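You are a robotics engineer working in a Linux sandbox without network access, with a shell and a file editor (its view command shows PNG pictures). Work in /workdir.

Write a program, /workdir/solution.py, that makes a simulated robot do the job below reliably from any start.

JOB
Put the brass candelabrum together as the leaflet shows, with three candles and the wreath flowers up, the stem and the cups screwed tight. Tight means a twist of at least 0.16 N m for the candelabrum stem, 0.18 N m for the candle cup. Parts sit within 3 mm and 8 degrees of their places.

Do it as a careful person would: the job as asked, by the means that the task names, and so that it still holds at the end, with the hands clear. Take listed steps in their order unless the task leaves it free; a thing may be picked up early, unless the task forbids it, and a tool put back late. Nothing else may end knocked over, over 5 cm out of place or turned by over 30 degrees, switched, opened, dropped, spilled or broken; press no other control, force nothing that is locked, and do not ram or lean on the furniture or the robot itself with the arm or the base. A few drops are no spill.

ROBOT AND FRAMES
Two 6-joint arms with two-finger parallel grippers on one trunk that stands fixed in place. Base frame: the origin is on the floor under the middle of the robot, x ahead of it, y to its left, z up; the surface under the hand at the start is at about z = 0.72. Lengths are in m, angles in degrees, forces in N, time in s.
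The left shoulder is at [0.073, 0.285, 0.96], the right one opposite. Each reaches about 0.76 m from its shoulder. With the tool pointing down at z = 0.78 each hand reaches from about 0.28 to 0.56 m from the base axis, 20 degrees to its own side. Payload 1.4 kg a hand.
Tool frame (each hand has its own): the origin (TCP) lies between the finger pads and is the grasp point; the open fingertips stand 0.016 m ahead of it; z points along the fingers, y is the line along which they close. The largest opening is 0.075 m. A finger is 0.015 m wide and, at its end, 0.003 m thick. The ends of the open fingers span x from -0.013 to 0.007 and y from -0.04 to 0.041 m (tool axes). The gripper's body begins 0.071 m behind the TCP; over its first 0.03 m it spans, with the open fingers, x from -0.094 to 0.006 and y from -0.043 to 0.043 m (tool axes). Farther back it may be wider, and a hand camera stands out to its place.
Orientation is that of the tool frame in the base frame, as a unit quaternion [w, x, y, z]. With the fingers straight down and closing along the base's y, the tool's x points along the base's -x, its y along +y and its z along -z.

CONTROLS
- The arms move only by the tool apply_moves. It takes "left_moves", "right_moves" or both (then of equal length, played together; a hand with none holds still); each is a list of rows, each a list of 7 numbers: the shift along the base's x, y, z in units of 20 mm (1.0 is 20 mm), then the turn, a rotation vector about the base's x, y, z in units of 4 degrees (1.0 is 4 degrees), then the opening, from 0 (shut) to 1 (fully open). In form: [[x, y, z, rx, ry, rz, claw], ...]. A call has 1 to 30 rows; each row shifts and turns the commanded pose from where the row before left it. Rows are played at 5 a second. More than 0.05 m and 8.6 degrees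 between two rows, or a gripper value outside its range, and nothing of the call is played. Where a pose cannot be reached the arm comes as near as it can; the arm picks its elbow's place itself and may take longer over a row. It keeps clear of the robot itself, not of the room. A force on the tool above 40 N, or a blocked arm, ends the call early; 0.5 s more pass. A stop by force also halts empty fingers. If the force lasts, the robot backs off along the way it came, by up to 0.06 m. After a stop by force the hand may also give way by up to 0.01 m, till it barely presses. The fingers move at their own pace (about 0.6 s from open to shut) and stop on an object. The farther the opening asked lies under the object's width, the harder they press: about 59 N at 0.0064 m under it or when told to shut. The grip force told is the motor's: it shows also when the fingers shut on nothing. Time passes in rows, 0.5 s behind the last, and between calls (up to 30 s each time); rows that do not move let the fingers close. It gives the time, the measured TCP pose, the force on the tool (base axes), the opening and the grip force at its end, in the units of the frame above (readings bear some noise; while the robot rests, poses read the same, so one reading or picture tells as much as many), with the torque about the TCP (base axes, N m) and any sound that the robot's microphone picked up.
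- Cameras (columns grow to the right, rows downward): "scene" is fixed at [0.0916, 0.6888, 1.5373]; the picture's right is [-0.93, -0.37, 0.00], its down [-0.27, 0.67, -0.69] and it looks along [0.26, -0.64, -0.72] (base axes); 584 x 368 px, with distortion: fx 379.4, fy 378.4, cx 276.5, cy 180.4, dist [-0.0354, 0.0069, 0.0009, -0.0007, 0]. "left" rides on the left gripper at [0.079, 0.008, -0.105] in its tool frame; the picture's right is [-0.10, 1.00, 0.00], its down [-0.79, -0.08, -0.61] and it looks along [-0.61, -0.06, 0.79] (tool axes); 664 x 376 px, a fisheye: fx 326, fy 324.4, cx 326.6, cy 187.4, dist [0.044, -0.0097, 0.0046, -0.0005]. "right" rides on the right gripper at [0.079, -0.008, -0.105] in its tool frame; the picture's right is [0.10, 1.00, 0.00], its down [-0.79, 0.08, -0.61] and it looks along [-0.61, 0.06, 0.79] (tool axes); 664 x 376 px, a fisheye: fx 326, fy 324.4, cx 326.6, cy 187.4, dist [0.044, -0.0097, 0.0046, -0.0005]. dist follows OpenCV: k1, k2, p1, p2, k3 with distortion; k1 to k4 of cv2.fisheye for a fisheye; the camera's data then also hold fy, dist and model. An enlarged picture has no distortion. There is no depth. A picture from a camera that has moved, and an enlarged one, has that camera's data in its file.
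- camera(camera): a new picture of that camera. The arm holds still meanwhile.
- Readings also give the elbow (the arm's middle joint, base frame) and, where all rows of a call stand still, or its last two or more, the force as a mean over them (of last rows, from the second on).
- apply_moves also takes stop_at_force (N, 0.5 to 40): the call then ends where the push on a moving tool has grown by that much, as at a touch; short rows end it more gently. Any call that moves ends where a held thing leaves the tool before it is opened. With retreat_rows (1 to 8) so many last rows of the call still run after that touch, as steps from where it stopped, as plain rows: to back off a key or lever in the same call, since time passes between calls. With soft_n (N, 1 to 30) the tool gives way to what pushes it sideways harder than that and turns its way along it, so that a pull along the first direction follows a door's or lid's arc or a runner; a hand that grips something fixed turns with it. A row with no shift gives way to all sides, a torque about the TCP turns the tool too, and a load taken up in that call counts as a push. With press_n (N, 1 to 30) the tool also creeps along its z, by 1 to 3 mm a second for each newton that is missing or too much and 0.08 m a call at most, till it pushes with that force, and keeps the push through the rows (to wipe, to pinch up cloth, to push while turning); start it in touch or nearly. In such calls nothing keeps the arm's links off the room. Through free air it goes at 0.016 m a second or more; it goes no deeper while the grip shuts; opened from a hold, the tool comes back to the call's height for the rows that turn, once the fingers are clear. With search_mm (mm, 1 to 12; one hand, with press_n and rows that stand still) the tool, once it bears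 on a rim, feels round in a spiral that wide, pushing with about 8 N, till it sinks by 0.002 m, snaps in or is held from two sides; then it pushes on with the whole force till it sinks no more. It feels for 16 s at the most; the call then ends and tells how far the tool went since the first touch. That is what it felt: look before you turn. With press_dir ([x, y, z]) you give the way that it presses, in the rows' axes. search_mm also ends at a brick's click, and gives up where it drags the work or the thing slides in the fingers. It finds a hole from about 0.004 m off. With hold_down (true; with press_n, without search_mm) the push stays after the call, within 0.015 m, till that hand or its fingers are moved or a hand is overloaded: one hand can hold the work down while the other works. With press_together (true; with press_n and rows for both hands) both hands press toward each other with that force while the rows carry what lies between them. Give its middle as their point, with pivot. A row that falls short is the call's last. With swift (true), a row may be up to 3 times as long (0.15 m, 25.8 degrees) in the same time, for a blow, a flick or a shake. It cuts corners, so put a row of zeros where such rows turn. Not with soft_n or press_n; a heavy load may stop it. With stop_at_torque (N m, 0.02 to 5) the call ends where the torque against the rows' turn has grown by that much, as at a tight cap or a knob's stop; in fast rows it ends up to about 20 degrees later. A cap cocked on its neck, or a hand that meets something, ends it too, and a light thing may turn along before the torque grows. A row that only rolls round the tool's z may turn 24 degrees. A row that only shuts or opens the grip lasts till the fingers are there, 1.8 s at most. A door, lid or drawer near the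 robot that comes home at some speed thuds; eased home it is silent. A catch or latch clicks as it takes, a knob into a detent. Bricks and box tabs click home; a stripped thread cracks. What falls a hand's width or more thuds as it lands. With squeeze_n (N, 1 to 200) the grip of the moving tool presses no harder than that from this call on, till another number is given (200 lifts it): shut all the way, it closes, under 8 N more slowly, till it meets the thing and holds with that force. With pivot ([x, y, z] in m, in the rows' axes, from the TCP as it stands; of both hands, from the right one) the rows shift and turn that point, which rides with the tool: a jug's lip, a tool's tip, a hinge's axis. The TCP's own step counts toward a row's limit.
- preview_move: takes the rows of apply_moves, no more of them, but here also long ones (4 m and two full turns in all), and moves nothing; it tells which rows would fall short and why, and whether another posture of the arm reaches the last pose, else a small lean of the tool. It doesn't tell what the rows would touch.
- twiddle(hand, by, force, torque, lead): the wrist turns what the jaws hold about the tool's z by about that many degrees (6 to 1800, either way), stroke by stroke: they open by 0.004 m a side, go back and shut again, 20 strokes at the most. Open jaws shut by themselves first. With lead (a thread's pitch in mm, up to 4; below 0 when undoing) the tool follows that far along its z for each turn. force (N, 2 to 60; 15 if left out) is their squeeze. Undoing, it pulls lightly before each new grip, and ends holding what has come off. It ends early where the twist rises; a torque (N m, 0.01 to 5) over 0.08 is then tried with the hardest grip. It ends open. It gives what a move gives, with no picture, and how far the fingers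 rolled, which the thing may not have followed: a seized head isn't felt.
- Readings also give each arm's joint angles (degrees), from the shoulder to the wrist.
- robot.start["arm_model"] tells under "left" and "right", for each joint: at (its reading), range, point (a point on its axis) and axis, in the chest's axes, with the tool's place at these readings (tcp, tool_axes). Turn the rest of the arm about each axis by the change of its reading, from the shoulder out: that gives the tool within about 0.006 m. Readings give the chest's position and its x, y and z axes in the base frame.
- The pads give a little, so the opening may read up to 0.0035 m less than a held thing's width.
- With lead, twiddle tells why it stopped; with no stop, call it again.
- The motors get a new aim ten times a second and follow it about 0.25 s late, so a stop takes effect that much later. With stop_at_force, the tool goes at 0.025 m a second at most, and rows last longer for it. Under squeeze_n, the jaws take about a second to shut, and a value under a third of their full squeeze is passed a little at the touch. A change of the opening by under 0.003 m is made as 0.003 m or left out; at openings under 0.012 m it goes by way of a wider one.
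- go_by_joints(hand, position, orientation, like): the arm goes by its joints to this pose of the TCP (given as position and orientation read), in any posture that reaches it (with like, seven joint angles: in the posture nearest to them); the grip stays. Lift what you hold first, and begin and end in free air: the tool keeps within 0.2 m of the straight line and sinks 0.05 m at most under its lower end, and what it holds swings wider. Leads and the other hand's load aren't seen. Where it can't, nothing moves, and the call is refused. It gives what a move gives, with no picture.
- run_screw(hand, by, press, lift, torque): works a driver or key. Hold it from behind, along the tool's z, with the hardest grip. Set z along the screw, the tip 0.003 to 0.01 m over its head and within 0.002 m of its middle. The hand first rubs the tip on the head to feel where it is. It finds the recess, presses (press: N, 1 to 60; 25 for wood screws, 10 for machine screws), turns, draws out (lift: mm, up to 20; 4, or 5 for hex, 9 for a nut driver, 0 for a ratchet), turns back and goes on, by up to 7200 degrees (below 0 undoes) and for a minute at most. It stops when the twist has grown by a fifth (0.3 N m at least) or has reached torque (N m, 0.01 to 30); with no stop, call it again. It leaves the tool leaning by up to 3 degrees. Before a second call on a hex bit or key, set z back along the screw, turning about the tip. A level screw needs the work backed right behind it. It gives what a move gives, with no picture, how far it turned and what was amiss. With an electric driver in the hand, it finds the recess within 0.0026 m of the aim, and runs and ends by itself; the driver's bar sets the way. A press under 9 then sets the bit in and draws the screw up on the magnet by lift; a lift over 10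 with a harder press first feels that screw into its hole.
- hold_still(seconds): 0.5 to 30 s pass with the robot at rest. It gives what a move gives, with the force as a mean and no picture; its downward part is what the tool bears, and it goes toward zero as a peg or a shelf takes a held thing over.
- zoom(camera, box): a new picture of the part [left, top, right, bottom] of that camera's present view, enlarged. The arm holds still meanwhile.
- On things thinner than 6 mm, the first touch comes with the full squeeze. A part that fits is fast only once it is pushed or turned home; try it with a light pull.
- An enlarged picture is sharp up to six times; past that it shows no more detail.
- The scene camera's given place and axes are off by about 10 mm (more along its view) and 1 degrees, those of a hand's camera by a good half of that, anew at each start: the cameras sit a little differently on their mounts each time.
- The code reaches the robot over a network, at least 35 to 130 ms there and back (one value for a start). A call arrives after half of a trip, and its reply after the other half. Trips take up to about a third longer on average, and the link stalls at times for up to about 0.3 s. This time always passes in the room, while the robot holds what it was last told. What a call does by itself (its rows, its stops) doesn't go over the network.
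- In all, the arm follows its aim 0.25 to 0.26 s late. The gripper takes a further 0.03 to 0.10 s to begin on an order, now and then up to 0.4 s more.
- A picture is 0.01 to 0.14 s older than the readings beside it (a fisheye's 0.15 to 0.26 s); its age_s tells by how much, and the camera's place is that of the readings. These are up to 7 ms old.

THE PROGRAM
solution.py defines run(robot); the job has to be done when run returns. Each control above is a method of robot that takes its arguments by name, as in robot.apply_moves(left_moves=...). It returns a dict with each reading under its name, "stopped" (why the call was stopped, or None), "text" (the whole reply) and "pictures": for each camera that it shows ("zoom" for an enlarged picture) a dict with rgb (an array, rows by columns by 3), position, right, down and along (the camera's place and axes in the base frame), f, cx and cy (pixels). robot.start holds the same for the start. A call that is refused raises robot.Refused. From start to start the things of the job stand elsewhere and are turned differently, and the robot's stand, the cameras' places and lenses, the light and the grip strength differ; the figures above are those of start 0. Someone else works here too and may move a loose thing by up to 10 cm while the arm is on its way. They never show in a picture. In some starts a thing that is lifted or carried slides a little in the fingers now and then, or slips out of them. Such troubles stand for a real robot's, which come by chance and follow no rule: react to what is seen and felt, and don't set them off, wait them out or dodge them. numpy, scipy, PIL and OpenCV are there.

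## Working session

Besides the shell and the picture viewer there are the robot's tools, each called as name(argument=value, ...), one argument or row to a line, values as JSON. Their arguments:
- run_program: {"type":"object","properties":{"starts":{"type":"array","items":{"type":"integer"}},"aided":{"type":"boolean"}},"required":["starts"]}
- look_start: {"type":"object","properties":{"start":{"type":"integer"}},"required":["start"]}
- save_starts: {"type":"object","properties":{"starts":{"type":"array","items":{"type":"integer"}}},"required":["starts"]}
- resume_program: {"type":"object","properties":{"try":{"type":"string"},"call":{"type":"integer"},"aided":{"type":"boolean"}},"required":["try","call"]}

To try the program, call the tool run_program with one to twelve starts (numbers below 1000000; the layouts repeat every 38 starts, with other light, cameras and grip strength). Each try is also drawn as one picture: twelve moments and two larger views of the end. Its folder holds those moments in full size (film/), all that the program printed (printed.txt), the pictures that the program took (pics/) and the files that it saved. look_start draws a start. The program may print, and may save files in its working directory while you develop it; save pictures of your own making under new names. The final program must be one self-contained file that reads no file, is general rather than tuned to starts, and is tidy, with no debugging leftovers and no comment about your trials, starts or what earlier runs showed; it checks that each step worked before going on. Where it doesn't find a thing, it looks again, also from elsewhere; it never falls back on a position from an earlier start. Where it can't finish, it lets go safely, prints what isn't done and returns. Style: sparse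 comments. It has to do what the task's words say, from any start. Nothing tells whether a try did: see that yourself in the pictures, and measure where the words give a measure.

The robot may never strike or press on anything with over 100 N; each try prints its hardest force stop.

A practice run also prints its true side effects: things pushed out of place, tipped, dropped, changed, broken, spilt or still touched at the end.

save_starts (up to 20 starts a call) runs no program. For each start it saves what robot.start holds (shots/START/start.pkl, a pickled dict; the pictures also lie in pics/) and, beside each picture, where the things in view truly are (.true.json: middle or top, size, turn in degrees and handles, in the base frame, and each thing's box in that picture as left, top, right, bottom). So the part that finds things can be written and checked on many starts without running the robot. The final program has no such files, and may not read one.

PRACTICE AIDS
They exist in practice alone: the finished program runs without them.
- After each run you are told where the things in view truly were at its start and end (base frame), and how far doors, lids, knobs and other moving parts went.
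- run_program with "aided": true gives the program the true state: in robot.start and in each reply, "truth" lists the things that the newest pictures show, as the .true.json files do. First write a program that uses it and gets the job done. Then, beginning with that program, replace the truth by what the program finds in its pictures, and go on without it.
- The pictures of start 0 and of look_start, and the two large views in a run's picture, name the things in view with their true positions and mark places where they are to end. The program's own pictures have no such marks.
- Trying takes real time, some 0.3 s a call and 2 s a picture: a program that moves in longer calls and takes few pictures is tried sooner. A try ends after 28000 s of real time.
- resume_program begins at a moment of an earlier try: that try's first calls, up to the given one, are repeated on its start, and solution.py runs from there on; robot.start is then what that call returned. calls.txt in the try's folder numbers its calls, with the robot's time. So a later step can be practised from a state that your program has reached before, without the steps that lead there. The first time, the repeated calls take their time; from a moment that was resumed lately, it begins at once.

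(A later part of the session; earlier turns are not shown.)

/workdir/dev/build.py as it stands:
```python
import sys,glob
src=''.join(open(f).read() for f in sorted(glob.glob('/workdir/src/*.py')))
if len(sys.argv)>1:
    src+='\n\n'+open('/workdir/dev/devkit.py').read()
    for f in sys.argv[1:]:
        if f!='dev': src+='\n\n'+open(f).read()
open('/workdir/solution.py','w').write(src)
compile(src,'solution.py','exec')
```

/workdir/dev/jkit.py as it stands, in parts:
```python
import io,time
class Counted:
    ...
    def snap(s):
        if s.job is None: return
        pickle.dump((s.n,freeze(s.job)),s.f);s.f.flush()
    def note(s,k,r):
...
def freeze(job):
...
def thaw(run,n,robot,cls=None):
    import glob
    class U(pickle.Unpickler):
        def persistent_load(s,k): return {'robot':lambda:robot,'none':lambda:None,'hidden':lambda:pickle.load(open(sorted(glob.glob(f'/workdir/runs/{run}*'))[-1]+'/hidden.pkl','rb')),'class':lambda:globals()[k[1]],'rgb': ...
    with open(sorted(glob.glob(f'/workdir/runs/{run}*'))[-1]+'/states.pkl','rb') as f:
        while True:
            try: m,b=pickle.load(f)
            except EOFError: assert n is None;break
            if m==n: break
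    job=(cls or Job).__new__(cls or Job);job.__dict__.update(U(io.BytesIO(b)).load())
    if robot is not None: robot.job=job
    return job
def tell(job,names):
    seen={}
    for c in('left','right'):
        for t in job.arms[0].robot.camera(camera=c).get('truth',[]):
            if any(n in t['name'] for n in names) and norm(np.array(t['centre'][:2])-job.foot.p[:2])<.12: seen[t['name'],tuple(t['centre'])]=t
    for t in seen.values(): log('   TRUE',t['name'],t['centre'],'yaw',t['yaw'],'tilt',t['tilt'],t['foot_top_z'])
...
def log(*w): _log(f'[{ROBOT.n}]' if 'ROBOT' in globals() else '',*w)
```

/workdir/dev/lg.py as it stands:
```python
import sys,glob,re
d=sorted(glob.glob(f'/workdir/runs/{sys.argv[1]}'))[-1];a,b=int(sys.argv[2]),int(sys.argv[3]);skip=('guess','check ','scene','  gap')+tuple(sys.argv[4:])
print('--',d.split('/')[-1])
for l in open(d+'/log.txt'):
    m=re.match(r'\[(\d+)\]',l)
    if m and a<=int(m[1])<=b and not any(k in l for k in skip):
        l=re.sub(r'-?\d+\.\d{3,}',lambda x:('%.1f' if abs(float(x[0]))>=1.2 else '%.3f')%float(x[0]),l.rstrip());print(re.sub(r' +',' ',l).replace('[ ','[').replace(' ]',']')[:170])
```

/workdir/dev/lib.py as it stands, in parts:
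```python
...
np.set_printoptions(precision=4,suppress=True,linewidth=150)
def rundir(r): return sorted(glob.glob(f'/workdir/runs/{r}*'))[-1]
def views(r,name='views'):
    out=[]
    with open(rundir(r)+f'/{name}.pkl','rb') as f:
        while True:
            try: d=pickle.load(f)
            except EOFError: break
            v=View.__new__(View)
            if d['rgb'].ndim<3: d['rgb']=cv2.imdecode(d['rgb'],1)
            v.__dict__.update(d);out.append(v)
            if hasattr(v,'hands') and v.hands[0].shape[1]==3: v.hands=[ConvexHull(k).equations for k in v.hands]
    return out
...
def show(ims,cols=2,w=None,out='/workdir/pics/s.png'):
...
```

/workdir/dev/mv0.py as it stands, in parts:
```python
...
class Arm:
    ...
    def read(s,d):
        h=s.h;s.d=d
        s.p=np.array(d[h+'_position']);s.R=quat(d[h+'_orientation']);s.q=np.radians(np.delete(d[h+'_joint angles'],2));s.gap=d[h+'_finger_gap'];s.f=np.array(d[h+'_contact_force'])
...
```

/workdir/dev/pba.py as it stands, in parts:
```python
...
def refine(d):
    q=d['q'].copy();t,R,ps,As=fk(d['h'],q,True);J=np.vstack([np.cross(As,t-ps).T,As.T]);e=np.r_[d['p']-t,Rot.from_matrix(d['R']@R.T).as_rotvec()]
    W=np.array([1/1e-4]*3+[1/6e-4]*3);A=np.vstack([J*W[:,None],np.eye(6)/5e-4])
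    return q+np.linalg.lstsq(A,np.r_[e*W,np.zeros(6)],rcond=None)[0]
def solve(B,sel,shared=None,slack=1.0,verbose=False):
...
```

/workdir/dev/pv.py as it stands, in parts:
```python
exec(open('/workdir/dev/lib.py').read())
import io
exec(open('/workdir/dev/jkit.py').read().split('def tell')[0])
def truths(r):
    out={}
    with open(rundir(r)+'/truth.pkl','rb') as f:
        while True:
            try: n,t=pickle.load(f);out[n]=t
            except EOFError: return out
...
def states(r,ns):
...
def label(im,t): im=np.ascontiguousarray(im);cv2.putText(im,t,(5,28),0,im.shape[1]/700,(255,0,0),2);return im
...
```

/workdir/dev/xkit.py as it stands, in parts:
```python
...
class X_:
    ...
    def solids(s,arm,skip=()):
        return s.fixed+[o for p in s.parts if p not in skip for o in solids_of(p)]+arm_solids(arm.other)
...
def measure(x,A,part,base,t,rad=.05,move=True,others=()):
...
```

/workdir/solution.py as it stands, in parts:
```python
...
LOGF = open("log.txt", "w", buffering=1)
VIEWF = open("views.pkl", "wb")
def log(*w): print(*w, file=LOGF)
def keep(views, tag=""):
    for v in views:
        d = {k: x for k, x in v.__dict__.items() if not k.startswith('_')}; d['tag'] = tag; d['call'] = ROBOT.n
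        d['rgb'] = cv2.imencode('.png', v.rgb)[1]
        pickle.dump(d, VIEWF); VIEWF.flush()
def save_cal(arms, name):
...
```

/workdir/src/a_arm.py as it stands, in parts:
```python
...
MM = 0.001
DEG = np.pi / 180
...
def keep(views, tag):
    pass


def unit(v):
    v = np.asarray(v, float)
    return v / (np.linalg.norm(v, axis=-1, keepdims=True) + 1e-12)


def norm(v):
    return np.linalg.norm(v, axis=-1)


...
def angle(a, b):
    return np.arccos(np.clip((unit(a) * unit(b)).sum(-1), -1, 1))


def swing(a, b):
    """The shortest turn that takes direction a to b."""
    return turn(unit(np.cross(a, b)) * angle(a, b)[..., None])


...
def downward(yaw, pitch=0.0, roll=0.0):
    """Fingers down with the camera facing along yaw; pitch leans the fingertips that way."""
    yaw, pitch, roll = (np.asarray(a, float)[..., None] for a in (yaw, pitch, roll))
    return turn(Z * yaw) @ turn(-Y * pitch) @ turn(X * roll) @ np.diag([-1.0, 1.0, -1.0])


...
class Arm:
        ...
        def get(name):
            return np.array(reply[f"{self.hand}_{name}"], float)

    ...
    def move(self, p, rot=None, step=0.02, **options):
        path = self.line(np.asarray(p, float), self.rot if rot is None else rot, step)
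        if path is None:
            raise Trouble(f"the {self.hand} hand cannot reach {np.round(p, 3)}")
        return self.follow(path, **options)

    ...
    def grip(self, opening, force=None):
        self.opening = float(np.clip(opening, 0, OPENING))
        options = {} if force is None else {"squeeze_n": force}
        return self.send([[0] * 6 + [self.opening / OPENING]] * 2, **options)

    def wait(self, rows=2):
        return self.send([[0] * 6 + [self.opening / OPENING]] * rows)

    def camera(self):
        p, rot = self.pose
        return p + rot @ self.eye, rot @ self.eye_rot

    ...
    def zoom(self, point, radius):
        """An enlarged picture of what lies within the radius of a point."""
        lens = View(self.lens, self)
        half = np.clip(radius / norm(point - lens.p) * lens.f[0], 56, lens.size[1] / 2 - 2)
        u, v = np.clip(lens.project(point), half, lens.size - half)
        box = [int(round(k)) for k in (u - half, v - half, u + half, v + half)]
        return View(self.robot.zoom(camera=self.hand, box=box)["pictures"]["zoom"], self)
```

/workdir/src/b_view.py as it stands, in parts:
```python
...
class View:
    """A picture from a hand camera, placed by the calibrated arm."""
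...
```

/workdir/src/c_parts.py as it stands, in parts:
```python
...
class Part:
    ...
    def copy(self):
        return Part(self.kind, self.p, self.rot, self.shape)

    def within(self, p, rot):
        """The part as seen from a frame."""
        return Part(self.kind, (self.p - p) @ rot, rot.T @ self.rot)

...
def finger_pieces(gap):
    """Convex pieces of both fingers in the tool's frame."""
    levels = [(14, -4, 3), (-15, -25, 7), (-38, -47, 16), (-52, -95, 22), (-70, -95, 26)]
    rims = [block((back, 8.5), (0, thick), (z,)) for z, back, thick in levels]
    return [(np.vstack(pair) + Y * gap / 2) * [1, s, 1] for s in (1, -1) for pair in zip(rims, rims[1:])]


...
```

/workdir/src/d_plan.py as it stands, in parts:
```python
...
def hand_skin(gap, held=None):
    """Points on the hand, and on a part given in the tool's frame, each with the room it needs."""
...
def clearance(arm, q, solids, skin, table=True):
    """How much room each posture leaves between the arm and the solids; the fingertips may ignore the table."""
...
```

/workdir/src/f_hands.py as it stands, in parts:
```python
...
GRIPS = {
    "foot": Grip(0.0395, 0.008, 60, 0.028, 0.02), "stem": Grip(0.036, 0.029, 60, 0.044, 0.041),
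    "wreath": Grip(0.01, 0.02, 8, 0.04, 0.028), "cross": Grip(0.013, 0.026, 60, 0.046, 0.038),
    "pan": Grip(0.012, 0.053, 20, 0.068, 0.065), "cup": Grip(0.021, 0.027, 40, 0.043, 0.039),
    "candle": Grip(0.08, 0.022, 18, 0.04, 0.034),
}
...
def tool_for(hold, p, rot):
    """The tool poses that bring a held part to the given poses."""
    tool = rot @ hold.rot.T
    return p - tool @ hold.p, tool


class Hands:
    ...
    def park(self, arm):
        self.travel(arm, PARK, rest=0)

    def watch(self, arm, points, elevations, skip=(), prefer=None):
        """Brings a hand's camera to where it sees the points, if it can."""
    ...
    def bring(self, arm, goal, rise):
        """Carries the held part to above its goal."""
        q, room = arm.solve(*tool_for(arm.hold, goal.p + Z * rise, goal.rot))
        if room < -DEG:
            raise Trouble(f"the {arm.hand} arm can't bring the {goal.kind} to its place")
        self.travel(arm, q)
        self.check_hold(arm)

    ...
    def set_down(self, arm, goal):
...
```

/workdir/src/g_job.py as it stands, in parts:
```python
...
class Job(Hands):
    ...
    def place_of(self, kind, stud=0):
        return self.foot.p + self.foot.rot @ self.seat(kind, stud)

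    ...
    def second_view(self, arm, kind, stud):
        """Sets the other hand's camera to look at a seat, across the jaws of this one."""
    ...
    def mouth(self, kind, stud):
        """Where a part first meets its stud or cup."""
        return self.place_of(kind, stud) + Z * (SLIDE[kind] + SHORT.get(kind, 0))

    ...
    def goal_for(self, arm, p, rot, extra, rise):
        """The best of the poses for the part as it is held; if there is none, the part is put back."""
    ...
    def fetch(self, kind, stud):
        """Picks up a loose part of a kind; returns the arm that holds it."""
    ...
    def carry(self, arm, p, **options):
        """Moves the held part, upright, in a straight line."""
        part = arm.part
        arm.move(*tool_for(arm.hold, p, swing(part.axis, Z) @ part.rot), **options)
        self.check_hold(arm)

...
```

```bash
cd /workdir && python3 dev/t40.py pan 3 9 6 | cut -c1-130 | head -70
```

```text
3 249 1 0.84 0.86 true [-1.3 -2.3] est [-0.7  0.2] err 2.7 tilt 1 2.0 z 0.84 0.8383 crosstilt 0 handtilt 0 cam el 55
3 254 1 0.78 0.9 true [-1.2 -0.8] est [-0.2 -1.1] err 1.1 tilt 15 10.3 z 0.822 0.824 crosstilt 0 handtilt 1 cam el 53
3 289 1 0.78 0.58 true [-2.4 -5.7] est [-2.1 -2.8] err 2.9 tilt 3 3.9 z 0.836 0.8343 crosstilt 0 handtilt 9 cam el 64
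3 294 1 0.82 0.89 true [ 0.2 -2.5] est [ 0.5 -2.2] err 0.4 tilt 1 2.1 z 0.825 0.8226 crosstilt 4 handtilt 6 cam el 60
3 379 1 0.47 0.71 true [ 0.1 -1.8] est [ 0.6 -1.7] err 0.5 tilt 1 0.5 z 0.843 0.844 crosstilt 0 handtilt 21 cam el 38
3 384 1 0.57 0.67 true [ 1.5 -1.4] est [-0.9  5.7] err 7.4 tilt 0 8.6 z 0.824 0.8234 crosstilt 4 handtilt 20 cam el 39
3 390 1 0.63 0.62 true [ 2.8 -3.1] est [-0.1  0.6] err 4.7 tilt 8 9.7 z 0.825 0.8238 crosstilt 4 handtilt 12 cam el 46
3 405 1 0.53 0.74 true [-0.7 -5.8] est [-1.5 -3.8] err 2.2 tilt 1 1.5 z 0.83 0.83 crosstilt 0 handtilt 21 cam el 38
3 410 1 0.53 0.59 true [ 2.4 -1.8] est [-1.9  6.3] err 9.2 tilt 2 10.5 z 0.825 0.8229 crosstilt 4 handtilt 20 cam el 40
3 434 1 0.58 0.88 true [-3.2  5.3] est [-2.2  3.6] err 1.9 tilt 1 4.1 z 0.825 0.8306 crosstilt 4 handtilt 1 cam el 54
3 457 1 0.57 0.79 true [-0.   3.6] est [ 3.4 -2.6] err 7.1 tilt 9 7.5 z 0.839 0.8417 crosstilt 2 handtilt 9 cam el 45
3 465 1 0.43 0.26 true [-9.8 33.3] est [1.  2.4] err 32.7 tilt 49 0.8 z 0.806 0.8049 crosstilt 0 handtilt 11 cam el 45
3 503 1 0.56 0.56 true [-3.7  6.1] est [1.2 1.2] err 6.9 tilt 49 20.9 z 0.839 0.8451 crosstilt 0 handtilt 12 cam el 44
3 512 1 0.43 0.58 true [-6.3 16.4] est [-2.3 10.3] err 7.3 tilt 37 2.5 z 0.826 0.8265 crosstilt 5 handtilt 32 cam el 22
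3 518 1 0.73 0.51 true [-9.7 30.6] est [-5.9 22.5] err 9.0 tilt 41 8.9 z 0.809 0.8124 crosstilt 0 handtilt 28 cam el 25
3 524 1 0.73 0.74 true [-10.8  30.9] est [3.3 3.3] err 31.0 tilt 50 2.6 z 0.82 0.8269 crosstilt 0 handtilt 19 cam el 34
3 608 1 0.78 0.69 true [ 4.2 -2.6] est [ 0.9 -2. ] err 3.3 tilt 1 0.8 z 0.835 0.8363 crosstilt 0 handtilt 30 cam el 27
3 613 1 0.39 0.8 true [ 4.4 -3. ] est [ 2.  -5.9] err 3.7 tilt 35 22.6 z 0.821 0.8255 crosstilt 4 handtilt 31 cam el 24
3 631 1 0.61 0.72 true [2.8 0.8] est [2.7 0.5] err 0.3 tilt 12 9.1 z 0.836 0.8382 crosstilt 0 handtilt 15 cam el 44
3 636 1 0.59 0.82 true [ 4.8 -0.2] est [ 2.9 -0.7] err 1.9 tilt 3 2.4 z 0.825 0.8267 crosstilt 4 handtilt 15 cam el 51
3 660 1 0.64 0.71 true [3.2 2. ] est [-0.1  3.8] err 3.8 tilt 2 1.6 z 0.839 0.8378 crosstilt 0 handtilt 10 cam el 45
3 665 1 0.63 0.72 true [ 6.  -3.4] est [-10.9   1.9] err 17.7 tilt 7 2.7 z 0.824 0.8179 crosstilt 4 handtilt 9 cam el 44
3 671 1 0.58 0.69 true [17.7 -6. ] est [11.4 -3.7] err 6.7 tilt 11 3.7 z 0.822 0.8243 crosstilt 4 handtilt 10 cam el 43
9 411 1 0.65 0.8 true [ 2.1 -0.9] est [ 1.8 -1.8] err 1.0 tilt 0 1.7 z 0.84 0.8408 crosstilt 0 handtilt 0 cam el 56
9 416 1 0.84 0.52 true [0.3 3. ] est [-1.9  2.9] err 2.3 tilt 6 5.2 z 0.824 0.8266 crosstilt 4 handtilt 2 cam el 54
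9 422 1 0.88 0.63 true [0.4 1.4] est [-3.2  2.2] err 3.7 tilt 1 0.5 z 0.815 0.8175 crosstilt 4 handtilt 4 cam el 59
9 428 1 0.88 0.66 true [1.7 0.4] est [-3.2  2.3] err 5.2 tilt 1 0.2 z 0.814 0.8175 crosstilt 4 handtilt 4 cam el 59
9 440 1 0.82 0.74 true [ 3.4 -3.5] est [ 2.4 -2.2] err 1.6 tilt 4 2.9 z 0.836 0.8386 crosstilt 0 handtilt 4 cam el 58
9 445 1 0.91 0.7 true [-0.2  1.2] est [-2.9  2. ] err 2.8 tilt 1 0.9 z 0.816 0.8203 crosstilt 2 handtilt 6 cam el 61
9 451 1 0.8 0.59 true [-0.3  0.3] est [-3.5  2.2] err 3.7 tilt 1 2.6 z 0.815 0.8162 crosstilt 4 handtilt 6 cam el 61
9 460 1 0.72 0.52 true [ 3.3 -2.2] est [-0.2  0.7] err 4.5 tilt 2 1.9 z 0.825 0.8248 crosstilt 4 handtilt 8 cam el 62
9 469 1 0.7 0.76 true [ 3.8 -4.2] est [ 3.  -4.1] err 0.8 tilt 3 2.6 z 0.844 0.8464 crosstilt 0 handtilt 9 cam el 63
9 474 1 0.74 0.56 true [2.7 2.9] est [-1.   4.3] err 4.0 tilt 2 3.6 z 0.825 0.8248 crosstilt 4 handtilt 7 cam el 61
9 483 1 0.78 0.52 true [ 3.7 -1.3] est [ 1.7 -0.6] err 2.1 tilt 1 2.2 z 0.825 0.824 crosstilt 4 handtilt 10 cam el 64
9 573 -1 0.71 0.93 true [-0.3  3.2] est [ 0.2 -0.6] err 3.9 tilt 1 3.2 z 0.836 0.8344 crosstilt 1 handtilt 1 cam el 55
9 578 -1 0.67 0.83 true [-0.7  3.8] est [0.2 0.5] err 3.4 tilt 6 4.0 z 0.825 0.8251 crosstilt 4 handtilt 3 cam el 52
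9 584 -1 0.74 0.97 true [-1.8  4.9] est [-1.2  8.4] err 3.5 tilt 6 4.7 z 0.824 0.8247 crosstilt 4 handtilt 2 cam el 56
9 590 -1 0.76 0.97 true [ 1.7 -3.6] est [ 1.4 -0.5] err 3.1 tilt 1 0.3 z 0.825 0.8246 crosstilt 4 handtilt 6 cam el 60
9 673 -1 0.75 0.8 true [0.9 0.7] est [-2.  -0.8] err 3.3 tilt 0 0.9 z 0.84 0.8388 crosstilt 0 handtilt 20 cam el 75
9 678 -1 0.82 0.74 true [0.8 3. ] est [0.8 6. ] err 3.0 tilt 1 0.6 z 0.825 0.8233 crosstilt 4 handtilt 20 cam el 75
9 702 -1 0.83 0.69 true [-1.8  0.3] est [-1.9  2.2] err 2.0 tilt 5 3.4 z 0.848 0.8487 crosstilt 1 handtilt 40 cam el 18
9 727 0 0.71 0.54 true [-2.5 -1.2] est [-1.3 -1.1] err 1.3 tilt 1 1.1 z 0.859 0.8608 crosstilt 0 handtilt 20 cam el 74
6 245 1 0.81 0.89 true [-2.3 -0.7] est [-2.5  2.8] err 3.5 tilt 1 2.1 z 0.837 0.8355 crosstilt 0 handtilt 0 cam el 55
6 250 1 0.81 0.93 true [ 1.  -2.1] est [-0.3  3. ] err 5.2 tilt 26 22.5 z 0.82 0.8213 crosstilt 4 handtilt 2 cam el 52
6 285 1 0.8 0.61 true [-4.3 -1. ] est [-4.8  0.3] err 1.4 tilt 6 3.9 z 0.838 0.837 crosstilt 0 handtilt 20 cam el 74
6 290 1 0.87 0.99 true [ 4.  -1.5] est [3.3 0.8] err 2.3 tilt 3 2.4 z 0.825 0.8252 crosstilt 4 handtilt 21 cam el 73
6 296 1 0.85 0.76 true [ 1.  -0.5] est [-0.1  5.4] err 6.0 tilt 2 1.4 z 0.815 0.8144 crosstilt 4 handtilt 22 cam el 72
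6 302 1 0.73 0.78 true [-2.6 -7.4] est [-3.9 -1.4] err 6.1 tilt 15 13.2 z 0.825 0.8241 crosstilt 4 handtilt 23 cam el 72
6 387 1 0.85 0.66 true [-0.9 -2.4] est [-1.6 -3.1] err 1.0 tilt 0 0.4 z 0.838 0.8394 crosstilt 0 handtilt 10 cam el 65
6 475 -1 0.9 0.63 true [-1.5 -2.7] est [-1.4 -1.2] err 1.5 tilt 2 0.6 z 0.841 0.8395 crosstilt 0 handtilt 39 cam el 20
6 498 0 0.9 0.59 true [-0.2 -2.2] est [-2.  -1.2] err 2.1 tilt 5 2.6 z 0.863 0.8634 crosstilt 0 handtilt 10 cam el 49
```

```bash
cd /workdir && python3 dev/lg.py 050_start2 700 802 | cut -c1-150; python3 - <<'E'
exec(open('/workdir/dev/pv.py').read().split("if __name__")[0])
T=truths('050_start2')
for n in (724,784,1124):
    for x in {(x['name'],tuple(x['centre'])):x for m in (n,n-1) for x in T.get(m,[])}.values(): print(n,x)
E
```

```text
-- 050_start2
[708] candelabrum 0.69 [0.522 -2.1 1.6]
[708] plan cup -1 [np.float64(0.75)] left [0.324 0.020 0.822] [0. 0. 1.]
[711] refine cup 0.48 [1.23 -6.5 -2.7]
[711] plan cup -1 [np.float64(1.34)] left [0.324 0.020 0.822] [0. 0. 1.]
[714] refine cup 0.44 [0.483 2.2 -0.215]
[715] pick cup left [-0.281 -2.2 0.957] tilt 65.0 [-0.019 -0. 0.015]
[721] watch right [-0.52 0.81 -0.26] 2.82
[724] measure cup 0.72 0.87 [4.4 0.1 -3.9] [0.2 11.9 0.5] base [-0.9 1. 2.6] [-0.1 -0.1 0.1]
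[726] peck [-0.2 -0.2] [0.7 0.3 -2.4] [0.9 1.4 3.]
[729] peck [-0.6 -0.2] [-0.8 0.2 -2.8] [-3.1 1.5 4.1]
[732] peck [0.2 -1.] [0.8 -2. -1.5] [-0.3 0.7 3.2]
[735] peck [-0.2 -1.] [0.3 -1.9 -2.7] [-1.7 0.3 1.2]
[738] peck [-0.2 -0.6] [1.1 -2.8 -2.3] [1.7 0.3 0.1]
[741] peck [-0.2 -0.6] [0. -0.5 -2.1] [0.8 -0.1 1.5]
[744] measure cup 0.7 0.61 [-0.2 -0. -0.3] [0.1 -1.6 0.1] base [-0.2 -1.8 1.8] [-0.3 -0.1 0.3]
[746] peck [-0.2 -0.2] [0.7 -2.2 0.2] [0.7 0.5 2.9]
[749] peck [-0.2 0.2] [-0.7 -0.4 -0.5] [-2.5 1.4 3.1]
[752] peck [0.6 0.2] [1.3 0.2 -1.5] [0.5 -0.1 2.6]
[755] peck [-0.2 0.6] [0.1 -0.8 0.1] [-2.2 2. 3.3]
[758] peck [-0.2 1.] [0.1 0.1 -1.7] [0.8 0.5 3.7]
[761] peck [-0.6 1.4] [0.2 -1. -0.3] [-0.7 0.9 4.9]
[764] measure cup 0.72 0.76 [1.3 0. -0.4] [-0.1 6. 0.] base [-0.1 -0.6 1.9] [-0.3 0.1 -0.3]
[766] peck [-0.2 -0.2] [1.3 -1.1 -1.2] [-0.5 0.1 4.3]
[769] peck [-0.2 0.2] [-0.8 -0.3 -2.] [-3.6 1.9 3.1]
[772] peck [0.2 0.6] [0.3 -0.1 -1.7] [-4.4 1.1 3.6]
[775] peck [0.2 1.4] [-0.3 0.2 -1.7] [0.3 0.8 2.5]
[778] peck [0.6 1.4] [-0.4 0.1 -1.7] [-4.4 1.2 3.2]
[781] peck [0.6 1.4] [0.7 -0.4 -1.] [-2.1 1.2 5.1]
[784] measure cup 0.64 0.78 [-0. 0. -0.1] [0. -0.1 0.] base [-0.6 0.5 3.1] [-0.5 0.2 -0.]
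[786] peck [-0.2 -0.2] [-1.5 -1.2 -2.3] [0.3 0.3 3.]
[789] peck [0.2 0.2] [0.1 -0.2 -2.2] [-2.4 0. 1.7]
[792] peck [-0.2 1.] [-1.3 1. -1.7] [-2.1 0.4 2.3]
[795] peck [1. 0.6] [0.3 -0.5 -1.9] [1. 0.1 2.]
[798] peck [1. 1.] [-0.2 0. -1.4] [-3.3 1.1 1.6]
[801] peck [1. 1.] [-0.1 0.5 -1.8] [-3. 0.8 3.2]
[802] !! setback ('cup', -1) the cup does not go on
724 {'name': 'candelabrum foot', 'centre': [0.332, -0.066, 0.738], 'yaw': 34.0, 'tilt': 0}
724 {'name': 'box wreath', 'centre': [0.333, -0.065, 0.736], 'yaw': 113.0, 'tilt': 0}
724 {'name': 'cross arm', 'centre': [0.332, -0.066, 0.806], 'yaw': -90.0, 'tilt': 0}
724 {'name': 'drip pan', 'centre': [0.332, -0.065, 0.843], 'yaw': -31.0, 'tilt': 0}
724 {'name': 'table candle', 'centre': [0.475, -0.253, 0.783], 'yaw': -88.0, 'tilt': 0}
724 {'name': 'drip pan', 'centre': [0.332, 0.022, 0.819], 'yaw': -111.0, 'tilt': 0}
724 {'name': 'table candle', 'centre': [0.477, -0.328, 0.783], 'yaw': -88.0, 'tilt': 0}
724 {'name': 'drip pan', 'centre': [0.331, -0.154, 0.819], 'yaw': -12.0, 'tilt': 0}
724 {'name': 'table candle', 'centre': [0.479, -0.403, 0.783], 'yaw': -88.0, 'tilt': 0}
724 {'name': 'candelabrum stem', 'centre': [0.332, -0.066, 0.796], 'yaw': 39.0, 'tilt': 0}
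724 {'name': 'candle cup', 'centre': [0.332, -0.066, 0.858], 'yaw': -56.0, 'tilt': 0}
724 {'name': 'candle cup', 'centre': [0.336, 0.023, 0.857], 'yaw': 65.0, 'tilt': 13}
724 {'name': 'candle cup', 'centre': [0.331, -0.154, 0.834], 'yaw': -119.0, 'tilt': 0}
724 {'name': 'drip pan board', 'centre': [0.309, -0.295, 0.731], 'yaw': -89.0, 'tilt': 0}
724 {'name': 'candle block', 'centre': [0.477, -0.328, 0.733], 'yaw': -88.0, 'tilt': 0}
724 {'name': 'rattle leaflet', 'centre': [0.671, -0.26, 0.853], 'yaw': 90.0, 'tilt': 0}
784 {'name': 'candelabrum foot', 'centre': [0.332, -0.066, 0.738], 'yaw': 34.0, 'tilt': 0}
784 {'name': 'box wreath', 'centre': [0.333, -0.065, 0.736], 'yaw': 113.0, 'tilt': 0}
784 {'name': 'cross arm', 'centre': [0.332, -0.066, 0.806], 'yaw': -90.0, 'tilt': 0}
784 {'name': 'drip pan', 'centre': [0.332, -0.065, 0.843], 'yaw': -31.0, 'tilt': 0}
784 {'name': 'table candle', 'centre': [0.475, -0.253, 0.783], 'yaw': -88.0, 'tilt': 0}
784 {'name': 'drip pan', 'centre': [0.332, 0.022, 0.819], 'yaw': -113.0, 'tilt': 0}
784 {'name': 'table candle', 'centre': [0.477, -0.328, 0.783], 'yaw': -88.0, 'tilt': 0}
784 {'name': 'drip pan', 'centre': [0.331, -0.154, 0.819], 'yaw': -12.0, 'tilt': 0}
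784 {'name': 'table candle', 'centre': [0.479, -0.403, 0.783], 'yaw': -88.0, 'tilt': 0}
784 {'name': 'candelabrum stem', 'centre': [0.332, -0.066, 0.796], 'yaw': 39.0, 'tilt': 0}
784 {'name': 'candle cup', 'centre': [0.332, -0.066, 0.858], 'yaw': -56.0, 'tilt': 0}
784 {'name': 'candle cup', 'centre': [0.334, 0.021, 0.85], 'yaw': 70.0, 'tilt': 4}
784 {'name': 'candle cup', 'centre': [0.331, -0.154, 0.834], 'yaw': -119.0, 'tilt': 0}
784 {'name': 'drip pan board', 'centre': [0.309, -0.295, 0.731], 'yaw': -89.0, 'tilt': 0}
784 {'name': 'candle block', 'centre': [0.477, -0.328, 0.733], 'yaw': -88.0, 'tilt': 0}
784 {'name': 'rattle leaflet', 'centre': [0.671, -0.26, 0.853], 'yaw': 90.0, 'tilt': 0}
1124 {'name': 'candelabrum foot', 'centre': [0.332, -0.066, 0.738], 'yaw': 34.0, 'tilt': 0}
1124 {'name': 'box wreath', 'centre': [0.333, -0.065, 0.736], 'yaw': 113.0, 'tilt': 0}
1124 {'name': 'cross arm', 'centre': [0.332, -0.066, 0.806], 'yaw': -90.0, 'tilt': 0}
1124 {'name': 'drip pan', 'centre': [0.331, -0.066, 0.843], 'yaw': -31.0, 'tilt': 0}
1124 {'name': 'table candle', 'centre': [0.475, -0.253, 0.783], 'yaw': -88.0, 'tilt': 0}
1124 {'name': 'drip pan', 'centre': [0.331, 0.021, 0.819], 'yaw': -110.0, 'tilt': 0}
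1124 {'name': 'table candle', 'centre': [0.477, -0.328, 0.783], 'yaw': -88.0, 'tilt': 0}
1124 {'name': 'drip pan', 'centre': [0.331, -0.154, 0.819], 'yaw': -11.0, 'tilt': 0}
1124 {'name': 'table candle', 'centre': [0.479, -0.403, 0.783], 'yaw': -88.0, 'tilt': 0}
1124 {'name': 'candelabrum stem', 'centre': [0.332, -0.066, 0.796], 'yaw': 39.0, 'tilt': 0}
1124 {'name': 'candle cup', 'centre': [0.332, -0.066, 0.858], 'yaw': -55.0, 'tilt': 0}
1124 {'name': 'candle cup', 'centre': [0.331, 0.022, 0.85], 'yaw': 68.0, 'tilt': 0}
1124 {'name': 'candle cup', 'centre': [0.332, -0.154, 0.834], 'yaw': -119.0, 'tilt': 0}
1124 {'name': 'candle block', 'centre': [0.477, -0.328, 0.733], 'yaw': -88.0, 'tilt': 0}
1124 {'name': 'drip pan board', 'centre': [0.309, -0.295, 0.731], 'yaw': -89.0, 'tilt': 0}
1124 {'name': 'rattle leaflet', 'centre': [0.671, -0.26, 0.853], 'yaw': 90.0, 'tilt': 0}
```

View /workdir/runs/050_start2/film.png

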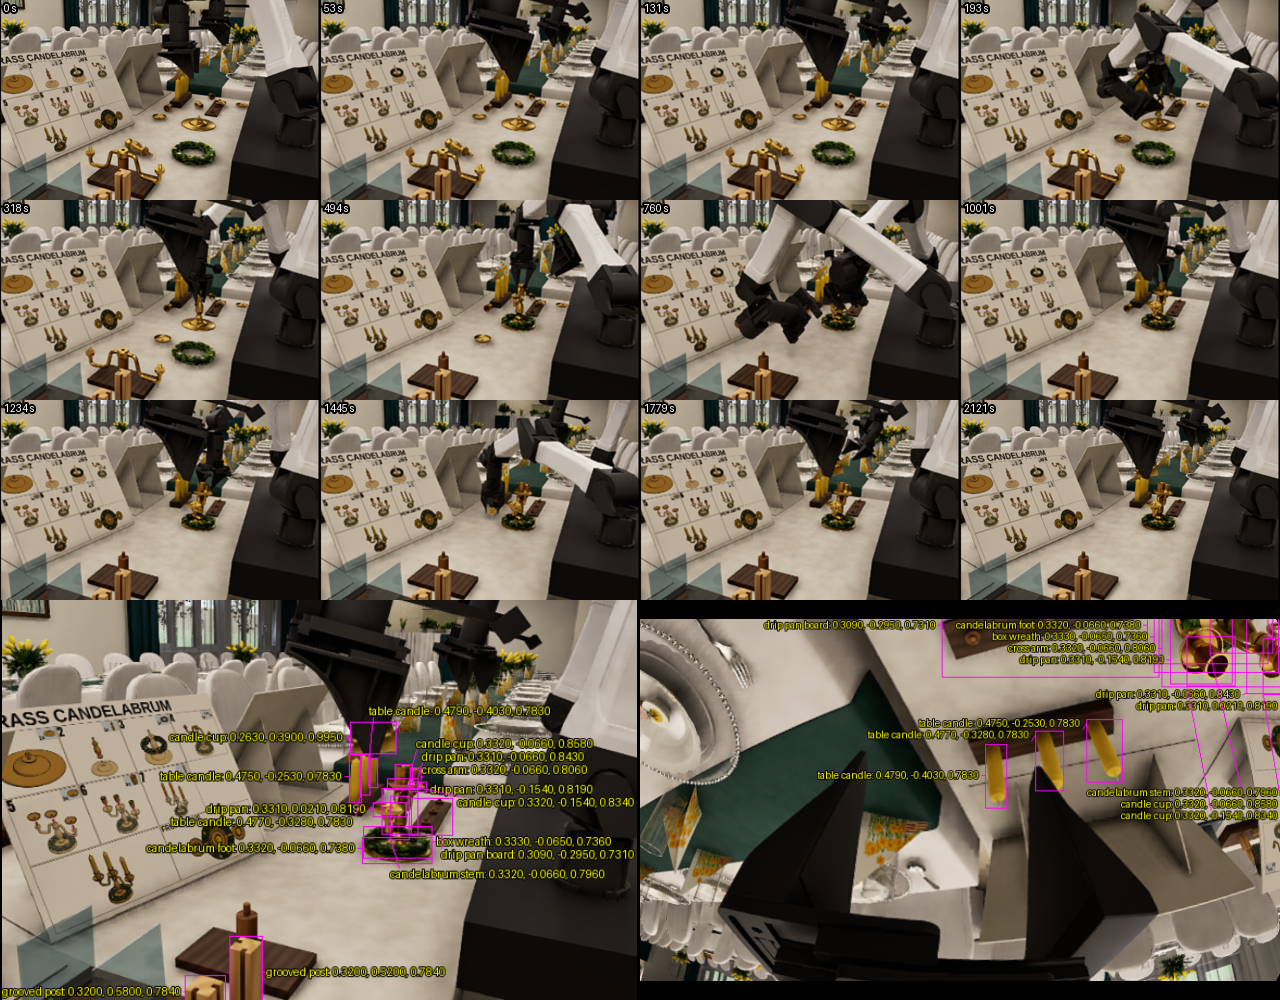

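```bash
cd /workdir && cat > dev/t41.py <<'E'
exec(open('/workdir/dev/pv.py').read().split("if __name__")[0])
for r,ns in (('050_start2',(475,551,724,744,784,837,950,1124)),('050_start5',(724,964,1063)),('050_start6',(522,817,884)),('050_start9',(750,859,972,1052))):
  S=states(r,ns)
  for n in ns:
    j=S[n];arm=next(a for a in j.arms if a.part);part=arm.part
    st=min((-1,0,1),key=lambda u:norm((j.place_of('pan',u)-part.p)[:2]))
    p,rot=tool_for(arm.hold,j.mouth('cup',st),swing(part.axis,Z)@part.rot)
    pts=np.vstack([np.linspace(a,b,12) for pc in finger_pieces(arm.gap) for a,b in itertools.combinations(pc,2)])@rot.T+p
    rel=(pts-j.place_of('pan',st))*1e3;rr=norm(rel[:,:2]);m=(rr<27)&(rr>23)
    print(r,n,st,'tcp on axis',round(float((p-j.mouth('cup',st))[2]*1e3),1),'off',np.round(arm.hold.p*1e3,1),'tilt',round(angle(rot[:,2],-Z)/DEG),'finger above rim',round(rel[m,2].min()-11,1),'clear',round(clearance(arm,arm.solve(p,rot)[0],j.solids(arm),hand_skin(arm.gap))*1e3,1))
E
python3 dev/t41.py
```

```text
050_start2 475 0 tcp on axis 23.2 off [-17.2   0.2  15.7] tilt 50 finger above rim 13.4 clear 9.6
050_start2 551 1 tcp on axis 20.4 off [18.3  0.6  9.3] tilt 69 finger above rim 16.3 clear 7.4
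050_start2 724 -1 tcp on axis 15.2 off [-9.1 -0.1 13.2] tilt 53 finger above rim 4.9 clear 2.8
050_start2 744 -1 tcp on axis 15.1 off [-9.6 -0.1 12.5] tilt 54 finger above rim 4.3 clear 2.6
050_start2 784 -1 tcp on axis 14.3 off [-7.1 -0.1 13.5] tilt 48 finger above rim 4.4 clear 1.1
050_start2 837 -1 tcp on axis 14.6 off [-8.8 -0.1 12.6] tilt 53 finger above rim 4.3 clear 2.1
050_start2 950 -1 tcp on axis 14.5 off [-9.6 -0.  11.7] tilt 57 finger above rim 3.1 clear 1.0
050_start2 1124 -1 tcp on axis 16.6 off [-13.5   0.1   9.9] tilt 63 finger above rim 3.1 clear 0.7
050_start5 724 0 tcp on axis 19.7 off [18.7 -0.   6.5] tilt 75 finger above rim 15.0 clear 4.0
050_start5 964 1 tcp on axis 24.7 off [-16.    0.2  19.1] tilt 47 finger above rim 15.6 clear 11.4
050_start5 1063 -1 tcp on axis 19.4 off [18.2 -0.3  7.1] tilt 74 finger above rim 14.8 clear 7.6
050_start6 522 0 tcp on axis 21.0 off [20.5 -0.1  4.6] tilt 80 finger above rim 15.1 clear 7.7
050_start6 817 1 tcp on axis 23.0 off [-15.9  -0.   16.7] tilt 50 finger above rim 13.3 clear 10.1
050_start6 884 -1 tcp on axis 25.5 off [-18.1   0.3  18.7] tilt 55 finger above rim 14.7 clear 12.6
050_start9 750 0 tcp on axis 19.8 off [19.  -0.   5.8] tilt 75 finger above rim 15.2 clear -0.7
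050_start9 859 1 tcp on axis 23.4 off [17.8  1.  17.1] tilt 65 finger above rim 17.8 clear 5.6
050_start9 972 1 tcp on axis 23.3 off [17.6  1.  17.3] tilt 65 finger above rim 17.5 clear 9.4
050_start9 1052 -1 tcp on axis 21.1 off [19.5  0.2  8.7] tilt 75 finger above rim 15.6 clear 9.6
```

```bash
cd /workdir && python3 - <<'E'
import re
p='dev/devkit.py';s=open(p).read()
s=s.replace('''VIEWF = open("views.pkl", "wb")\n''','''VIEWF = [open("views00.pkl", "wb")]\n''')
s=s.replace('''        pickle.dump(d, VIEWF); VIEWF.flush()''','''        if VIEWF[-1].tell() > 3e7: VIEWF.append(open(f"views{len(VIEWF):02d}.pkl", "wb"))
        pickle.dump(d, VIEWF[-1]); VIEWF[-1].flush()''')
open(p,'w').write(s)
p='dev/lib.py';s=open(p).read()
s=s.replace('''    with open(rundir(r)+f'/{name}.pkl','rb') as f:
        while True:''','''    for fn in sorted(glob.glob(rundir(r)+f'/{name}*.pkl')):
        f=open(fn,'rb')
        while True:''')
s=s.replace("def views(r,name='views'):","def views(r,name='views',only=None):").replace("            v=View.__new__(View)\n","            if only and not only(d): continue\n            v=View.__new__(View)\n")
s=s.replace("def rundir(r): return sorted(glob.glob(f'/workdir/runs/{r}*'))[-1]","def rundir(r): return f'/workdir/runs/{r}' if 'start' in r else sorted(glob.glob(f'/workdir/runs/{r}*'))[-1]")
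open(p,'w').write(s)
p='dev/jkit.py';s=open(p).read()
s=s.replace("sorted(glob.glob(f'/workdir/runs/{run}*'))[-1]","f'/workdir/runs/{run}'")
s=s.replace("pickle.dump((s.n,freeze(s.job)),s.f)","pickle.dump((s.n,zlib.compress(freeze(s.job),1)),s.f)").replace("import io,time","import io,time,zlib\ndef unz(b): return zlib.decompress(b) if b[0]==0x78 else b").replace("U(io.BytesIO(b))","U(io.BytesIO(unz(b)))")
open(p,'w').write(s)
p='dev/pv.py';s=open(p).read();s=s.replace("U(io.BytesIO(b))","U(io.BytesIO(unz(b)))");open(p,'w').write(s)
E
cat > dev/e60.py <<'E'
FROM,CALL='050_start3',236
def tilt_of(job,arm):
    r=arm.robot.camera(camera=arm.hand)
    t=min([t for t in r['truth'] if t['name']=='drip pan'],key=lambda t:norm(np.array(t['centre'])-arm.p))
    return t['tilt'],t['yaw'],t['centre'],t['foot_top_z']
def orbit(job,arms,centre,radius,n,tag,el=(10,65)):
    for arm in arms:
        if not arm.other.part: job.park(arm.other)
        used=[]
        for k in range(n):
            job.watch(arm,centre[None],el,job.parts,lambda along:6*np.max([along@u for u in used],0)**8 if used else 0)
            used.append(unit(centre-arm.camera()[0]))
            keep([arm.zoom(centre,radius)],tag)
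def main(robot):
    job=thaw(FROM,CALL,robot)
    orbit(job,job.arms,job.place_of('cross')-Z*.01,.11,8,'crossall')
    for force,wall in ((60,0),(20,0),(60,1),(60,0)):
        GRIPS['pan']=GRIPS['pan']._replace(force=force)
        if wall:
            arm=job.arms[1];job.park(arm.other);arm.grip(.018)
            rot=downward(np.arctan2(-arm.rot[1,0],-arm.rot[0,0]));p=part.p+rot[:,1]*.025+Z*.0185
            arm.move(p+Z*.03,rot,rest=2);job.refine(part,arm.zoom(part.middle,.045));p=part.p+rot[:,1]*.025+Z*.0185
            arm.move(p,rot,step=.01,rest=1);arm.move(p,rot,rest=1);arm.grip(0,60);arm.wait(3);log('wall gap',arm.gap,arm.p-p)
            arm.part,arm.origin,arm.hold=part,part.copy(),part.within(*arm.pose);arm.move(p+Z*.04,rot,rest=2);log('wall',arm.gap,tilt_of(job,arm))
            keep([arm.zoom(part.middle,.05)],'wall');job.check_hold=lambda arm:None
        else:
            arm=job.fetch('pan',0);part=arm.part
            keep([arm.zoom(part.middle,.04)],'held')
        goals=job.goals('pan',0);job.park(arm.other);job.bring(arm,job.goal_for(arm,*goals),goals[-1])
        job.carry(arm,job.mouth('pan',0)+Z*.012,step=.012,rest=1);job.second_view(arm,'pan',0);job.measure(arm,part)
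        if force==20: orbit(job,[arm.other],job.mouth('pan',0),.045,8,'hover',(5,50))
        job.carry(arm,job.mouth('pan',0)+Z*.008,rest=1);rot=arm.rot;p0=arm.p+job.mouth('pan',0)-part.p
        log('TEST',force,wall,arm.gap,tilt_of(job,arm))
        for dx in (.004,-.004):
            for d in (3,6,10):
                arm.move(p0+rot[:,0]*dx+Z*.005,rot,step=.004,rest=1);arm.move(p0+rot[:,0]*dx-Z*d*MM,rot,step=.002,rest=1,free=False)
                log('  press',dx,d,np.round((arm.p-p0)@rot*1e3,1),arm.force,arm.gap,tilt_of(job,arm))
                keep([h.zoom(part.middle,.04) for h in job.arms],'press')
        arm.move(p0+Z*.03,rot);job.set_down(arm,arm.origin)
        job.__dict__.pop('check_hold',None)
E
sed -i 's/job.check_hold=lambda arm:None/GRIPS["pan"]=GRIPS["pan"]._replace(width=-1)/; s/job.__dict__.pop(.check_hold.,None)/GRIPS["pan"]=GRIPS["pan"]._replace(width=.053)/' dev/e60.py; python3 dev/build.py dev/jkit.py dev/e60.py
```

```text
(no output)
```

resume_program(
  try="050_start3",
  call=236,
  aided=true,
)

```text
start 3: the program ran to its end; ended at 706 s after 108 calls; force stops 0; side effects: candle pan0 is still touched; picture: runs/051_start3/film.png
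truly, at the start (base frame, m): candelabrum foot middle [0.461, -0.03, 0.738], turned 102.0 degrees; box wreath middle [0.381, 0.2, 0.73], turned 115.0 degrees; cross arm middle [0.406, 0.358, 0.771], turned 1.0 degrees; drip pan middle [0.275, -0.039, 0.726], turned -60.0 degrees; table candle middle [0.535, -0.236, 0.783], turned -88.0 degrees; drip pan middle [0.404, -0.334, 0.726], turned 104.0 degrees; table candle middle [0.537, -0.311, 0.783], turned -88.0 degrees; drip pan middle [0.567, -0.471, 0.726], turned 43.0 degrees; table candle middle [0.539, -0.386, 0.783], turned -88.0 degrees; candelabrum stem middle [0.581, 0.016, 0.734], turned -74.0 degrees; candle cup middle [0.42, -0.152, 0.734], turned -18.0 degrees; candle cup middle [0.428, -0.467, 0.734], turned -113.0 degrees; candle cup middle [0.306, -0.152, 0.734], turned -158.0 degrees; drip pan board middle [0.359, -0.303, 0.731], turned -124.0 degrees; candle block middle [0.537, -0.311, 0.733], turned -88.0 degrees; branch stand middle [0.406, 0.358, 0.759], turned -89.0 degrees
truly, at the end (base frame, m): candelabrum foot middle [0.385, 0.014, 0.738], turned 72.0 degrees; box wreath middle [0.383, 0.015, 0.736], turned 113.0 degrees; cross arm middle [0.385, 0.014, 0.806], turned -61.0 degrees; drip pan middle [0.392, 0.007, 0.858], turned -67.0 degrees; table candle middle [0.535, -0.236, 0.783], turned -88.0 degrees; drip pan middle [0.404, -0.334, 0.726], turned 104.0 degrees; table candle middle [0.537, -0.311, 0.783], turned -88.0 degrees; drip pan middle [0.567, -0.471, 0.726], turned 43.0 degrees; table candle middle [0.539, -0.386, 0.783], turned -88.0 degrees; candelabrum stem middle [0.385, 0.014, 0.796], turned -68.0 degrees; candle cup middle [0.42, -0.152, 0.734], turned -18.0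 degrees; candle cup middle [0.428, -0.467, 0.734], turned -113.0 degrees; candle cup middle [0.26, -0.193, 0.735], turned 102.0 degrees; drip pan board middle [0.359, -0.303, 0.731], turned -124.0 degrees; candle block middle [0.537, -0.311, 0.733], turned -88.0 degrees; branch stand middle [0.404, 0.358, 0.759], turned -89.0 degrees
```

```bash
cd /workdir; grep -v watch runs/051_start3/log.txt | cut -c1-170; ls runs/051_start3
```

```text
[272] plan pan 0 [np.float64(0.73), np.float64(0.49), np.float64(0.4)] left [0.3795 0.0199 0.8381] [0. 0. 1.]
[276]   refine pan 0.72 [-0.1401  0.4404 -0.3016]
[278] pick pan left [-0.0201 -0.3113  2.1154] tilt 10.0 [0.0021 0.     0.0166]
[280]   gap 0.0524 53.6
[287]   measure pan 0.72 0.51 [-0.2  0.9  0.8] [ 1.   0.8 -0.2] base [  5.6 -13.   -8.9] [-2.1  1.9  0.1]
[289] TEST 60 0 0.0524 (1, -60.0, [0.391, 0.007, 0.854], [0.847, 0.861])
[292]   press 0.004 3 [-1.6  0.1 -6.6] [ 2.4 -1.   7.3] 0.0524 (10, -61.0, [0.393, 0.006, 0.853], [0.841, 0.864])
[297]   press 0.004 6 [-3.6  0.  -2.2] [ 1.5 -0.7  6. ] 0.0524 (30, -63.0, [0.393, 0.005, 0.849], [0.828, 0.871])
[302]   press 0.004 10 [-5.1 -0.1  3.2] [-1.6  0.4  4.3] 0.0524 (41, -65.0, [0.395, 0.003, 0.846], [0.819, 0.872])
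[307]   press -0.004 3 [-0.5  0.5 -3. ] [-2.9  2.8 -0.4] 0.0524 (44, -66.0, [0.391, 0.009, 0.85], [0.823, 0.877])
[312]   press -0.004 6 [-0.7  0.5 -2. ] [-0.6  0.4  3.9] 0.0524 (45, -66.0, [0.39, 0.009, 0.85], [0.822, 0.877])
[317]   press -0.004 10 [-7.7  0.   3.9] [-0.7  0.3  2.9] 0.0524 (43, -66.0, [0.397, 0.002, 0.845], [0.818, 0.872])
[326] plan pan 0 [np.float64(0.73), np.float64(0.47), np.float64(0.42)] left [0.3891 0.0111 0.828 ] [0. 0. 1.]
[330]   refine pan 0.61 [-8.644   0.8505 -0.0392]
[330] plan pan 0 [np.float64(0.73), np.float64(0.47), np.float64(0.42)] left [0.3891 0.0111 0.828 ] [0. 0. 1.]
[333]   refine pan 0.72 [ 0.6762 -0.1789  0.0739]
[335] pick pan left [2.0899 0.6035 1.9084] tilt 10.0 [ 0.0021 -0.      0.0169]
[337]   gap 0.0518 16.5
[344]   measure pan 0.67 0.28 [0.4 0.9 0.6] [ 1.3 -0.2 -0.2] base [-5.1  9.7  7.2] [-1.3  0.3 -2.3]
[344]   File "solution.py", line 2029, in run
    try: main(ROBOT)
         ~~~~^^^^^^^
  File "solution.py", line 2065, in main
    job.carry(arm,job.mouth('pan',0)+Z*.012,step=.012,rest=1);job.second_view(arm,'pan',0);job.measure(arm,part)
                                                                                           ~~~~~~~~~~~^^^^^^^^^^
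  File "solution.py", line 1588, in measure
    raise Lost("the candelabrum is not where it was")
<run_path>.Lost: the candelabrum is not where it was

[344] wall {'zoom': (37, 38), 'apply_moves': (64, 129), 'camera': (7, 6)} rows 662 compute 13
calls.txt
film
film.png
hidden.pkl
log.txt
pics
printed.txt
solution.py
states.pkl
truth.pkl
views00.pkl
wall.pkl
```

```bash
cd /workdir && python3 - <<'E'
exec(open('/workdir/dev/pv.py').read().split("if __name__")[0])
V=views('051_start3');print([(v.call,v.tag) for v in V])
show([label(v.rgb,f'{v.call} {v.tag} {v.hand}') for v in V if v.tag!='crossall'][:12],4,450)
show([label(v.rgb,f'{v.call} {v.tag} {v.hand}') for v in V if v.tag=='crossall'][:16],4,450,'/workdir/pics/s2.png')
E
```

```text
[(239, 'crossall'), (241, 'crossall'), (243, 'crossall'), (245, 'crossall'), (247, 'crossall'), (250, 'crossall'), (252, 'crossall'), (254, 'crossall'), (257, 'crossall'), (259, 'crossall'), (262, 'crossall'), (264, 'crossall'), (266, 'crossall'), (268, 'crossall'), (270, 'crossall'), (272, 'crossall'), (282, 'held'), (287, 'pan'), (287, 'pan'), (294, 'press'), (294, 'press'), (299, 'press'), (299, 'press'), (304, 'press'), (304, 'press'), (309, 'press'), (309, 'press'), (314, 'press'), (314, 'press'), (319, 'press'), (319, 'press'), (339, 'held'), (344, 'pan'), (344, 'pan')]
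```

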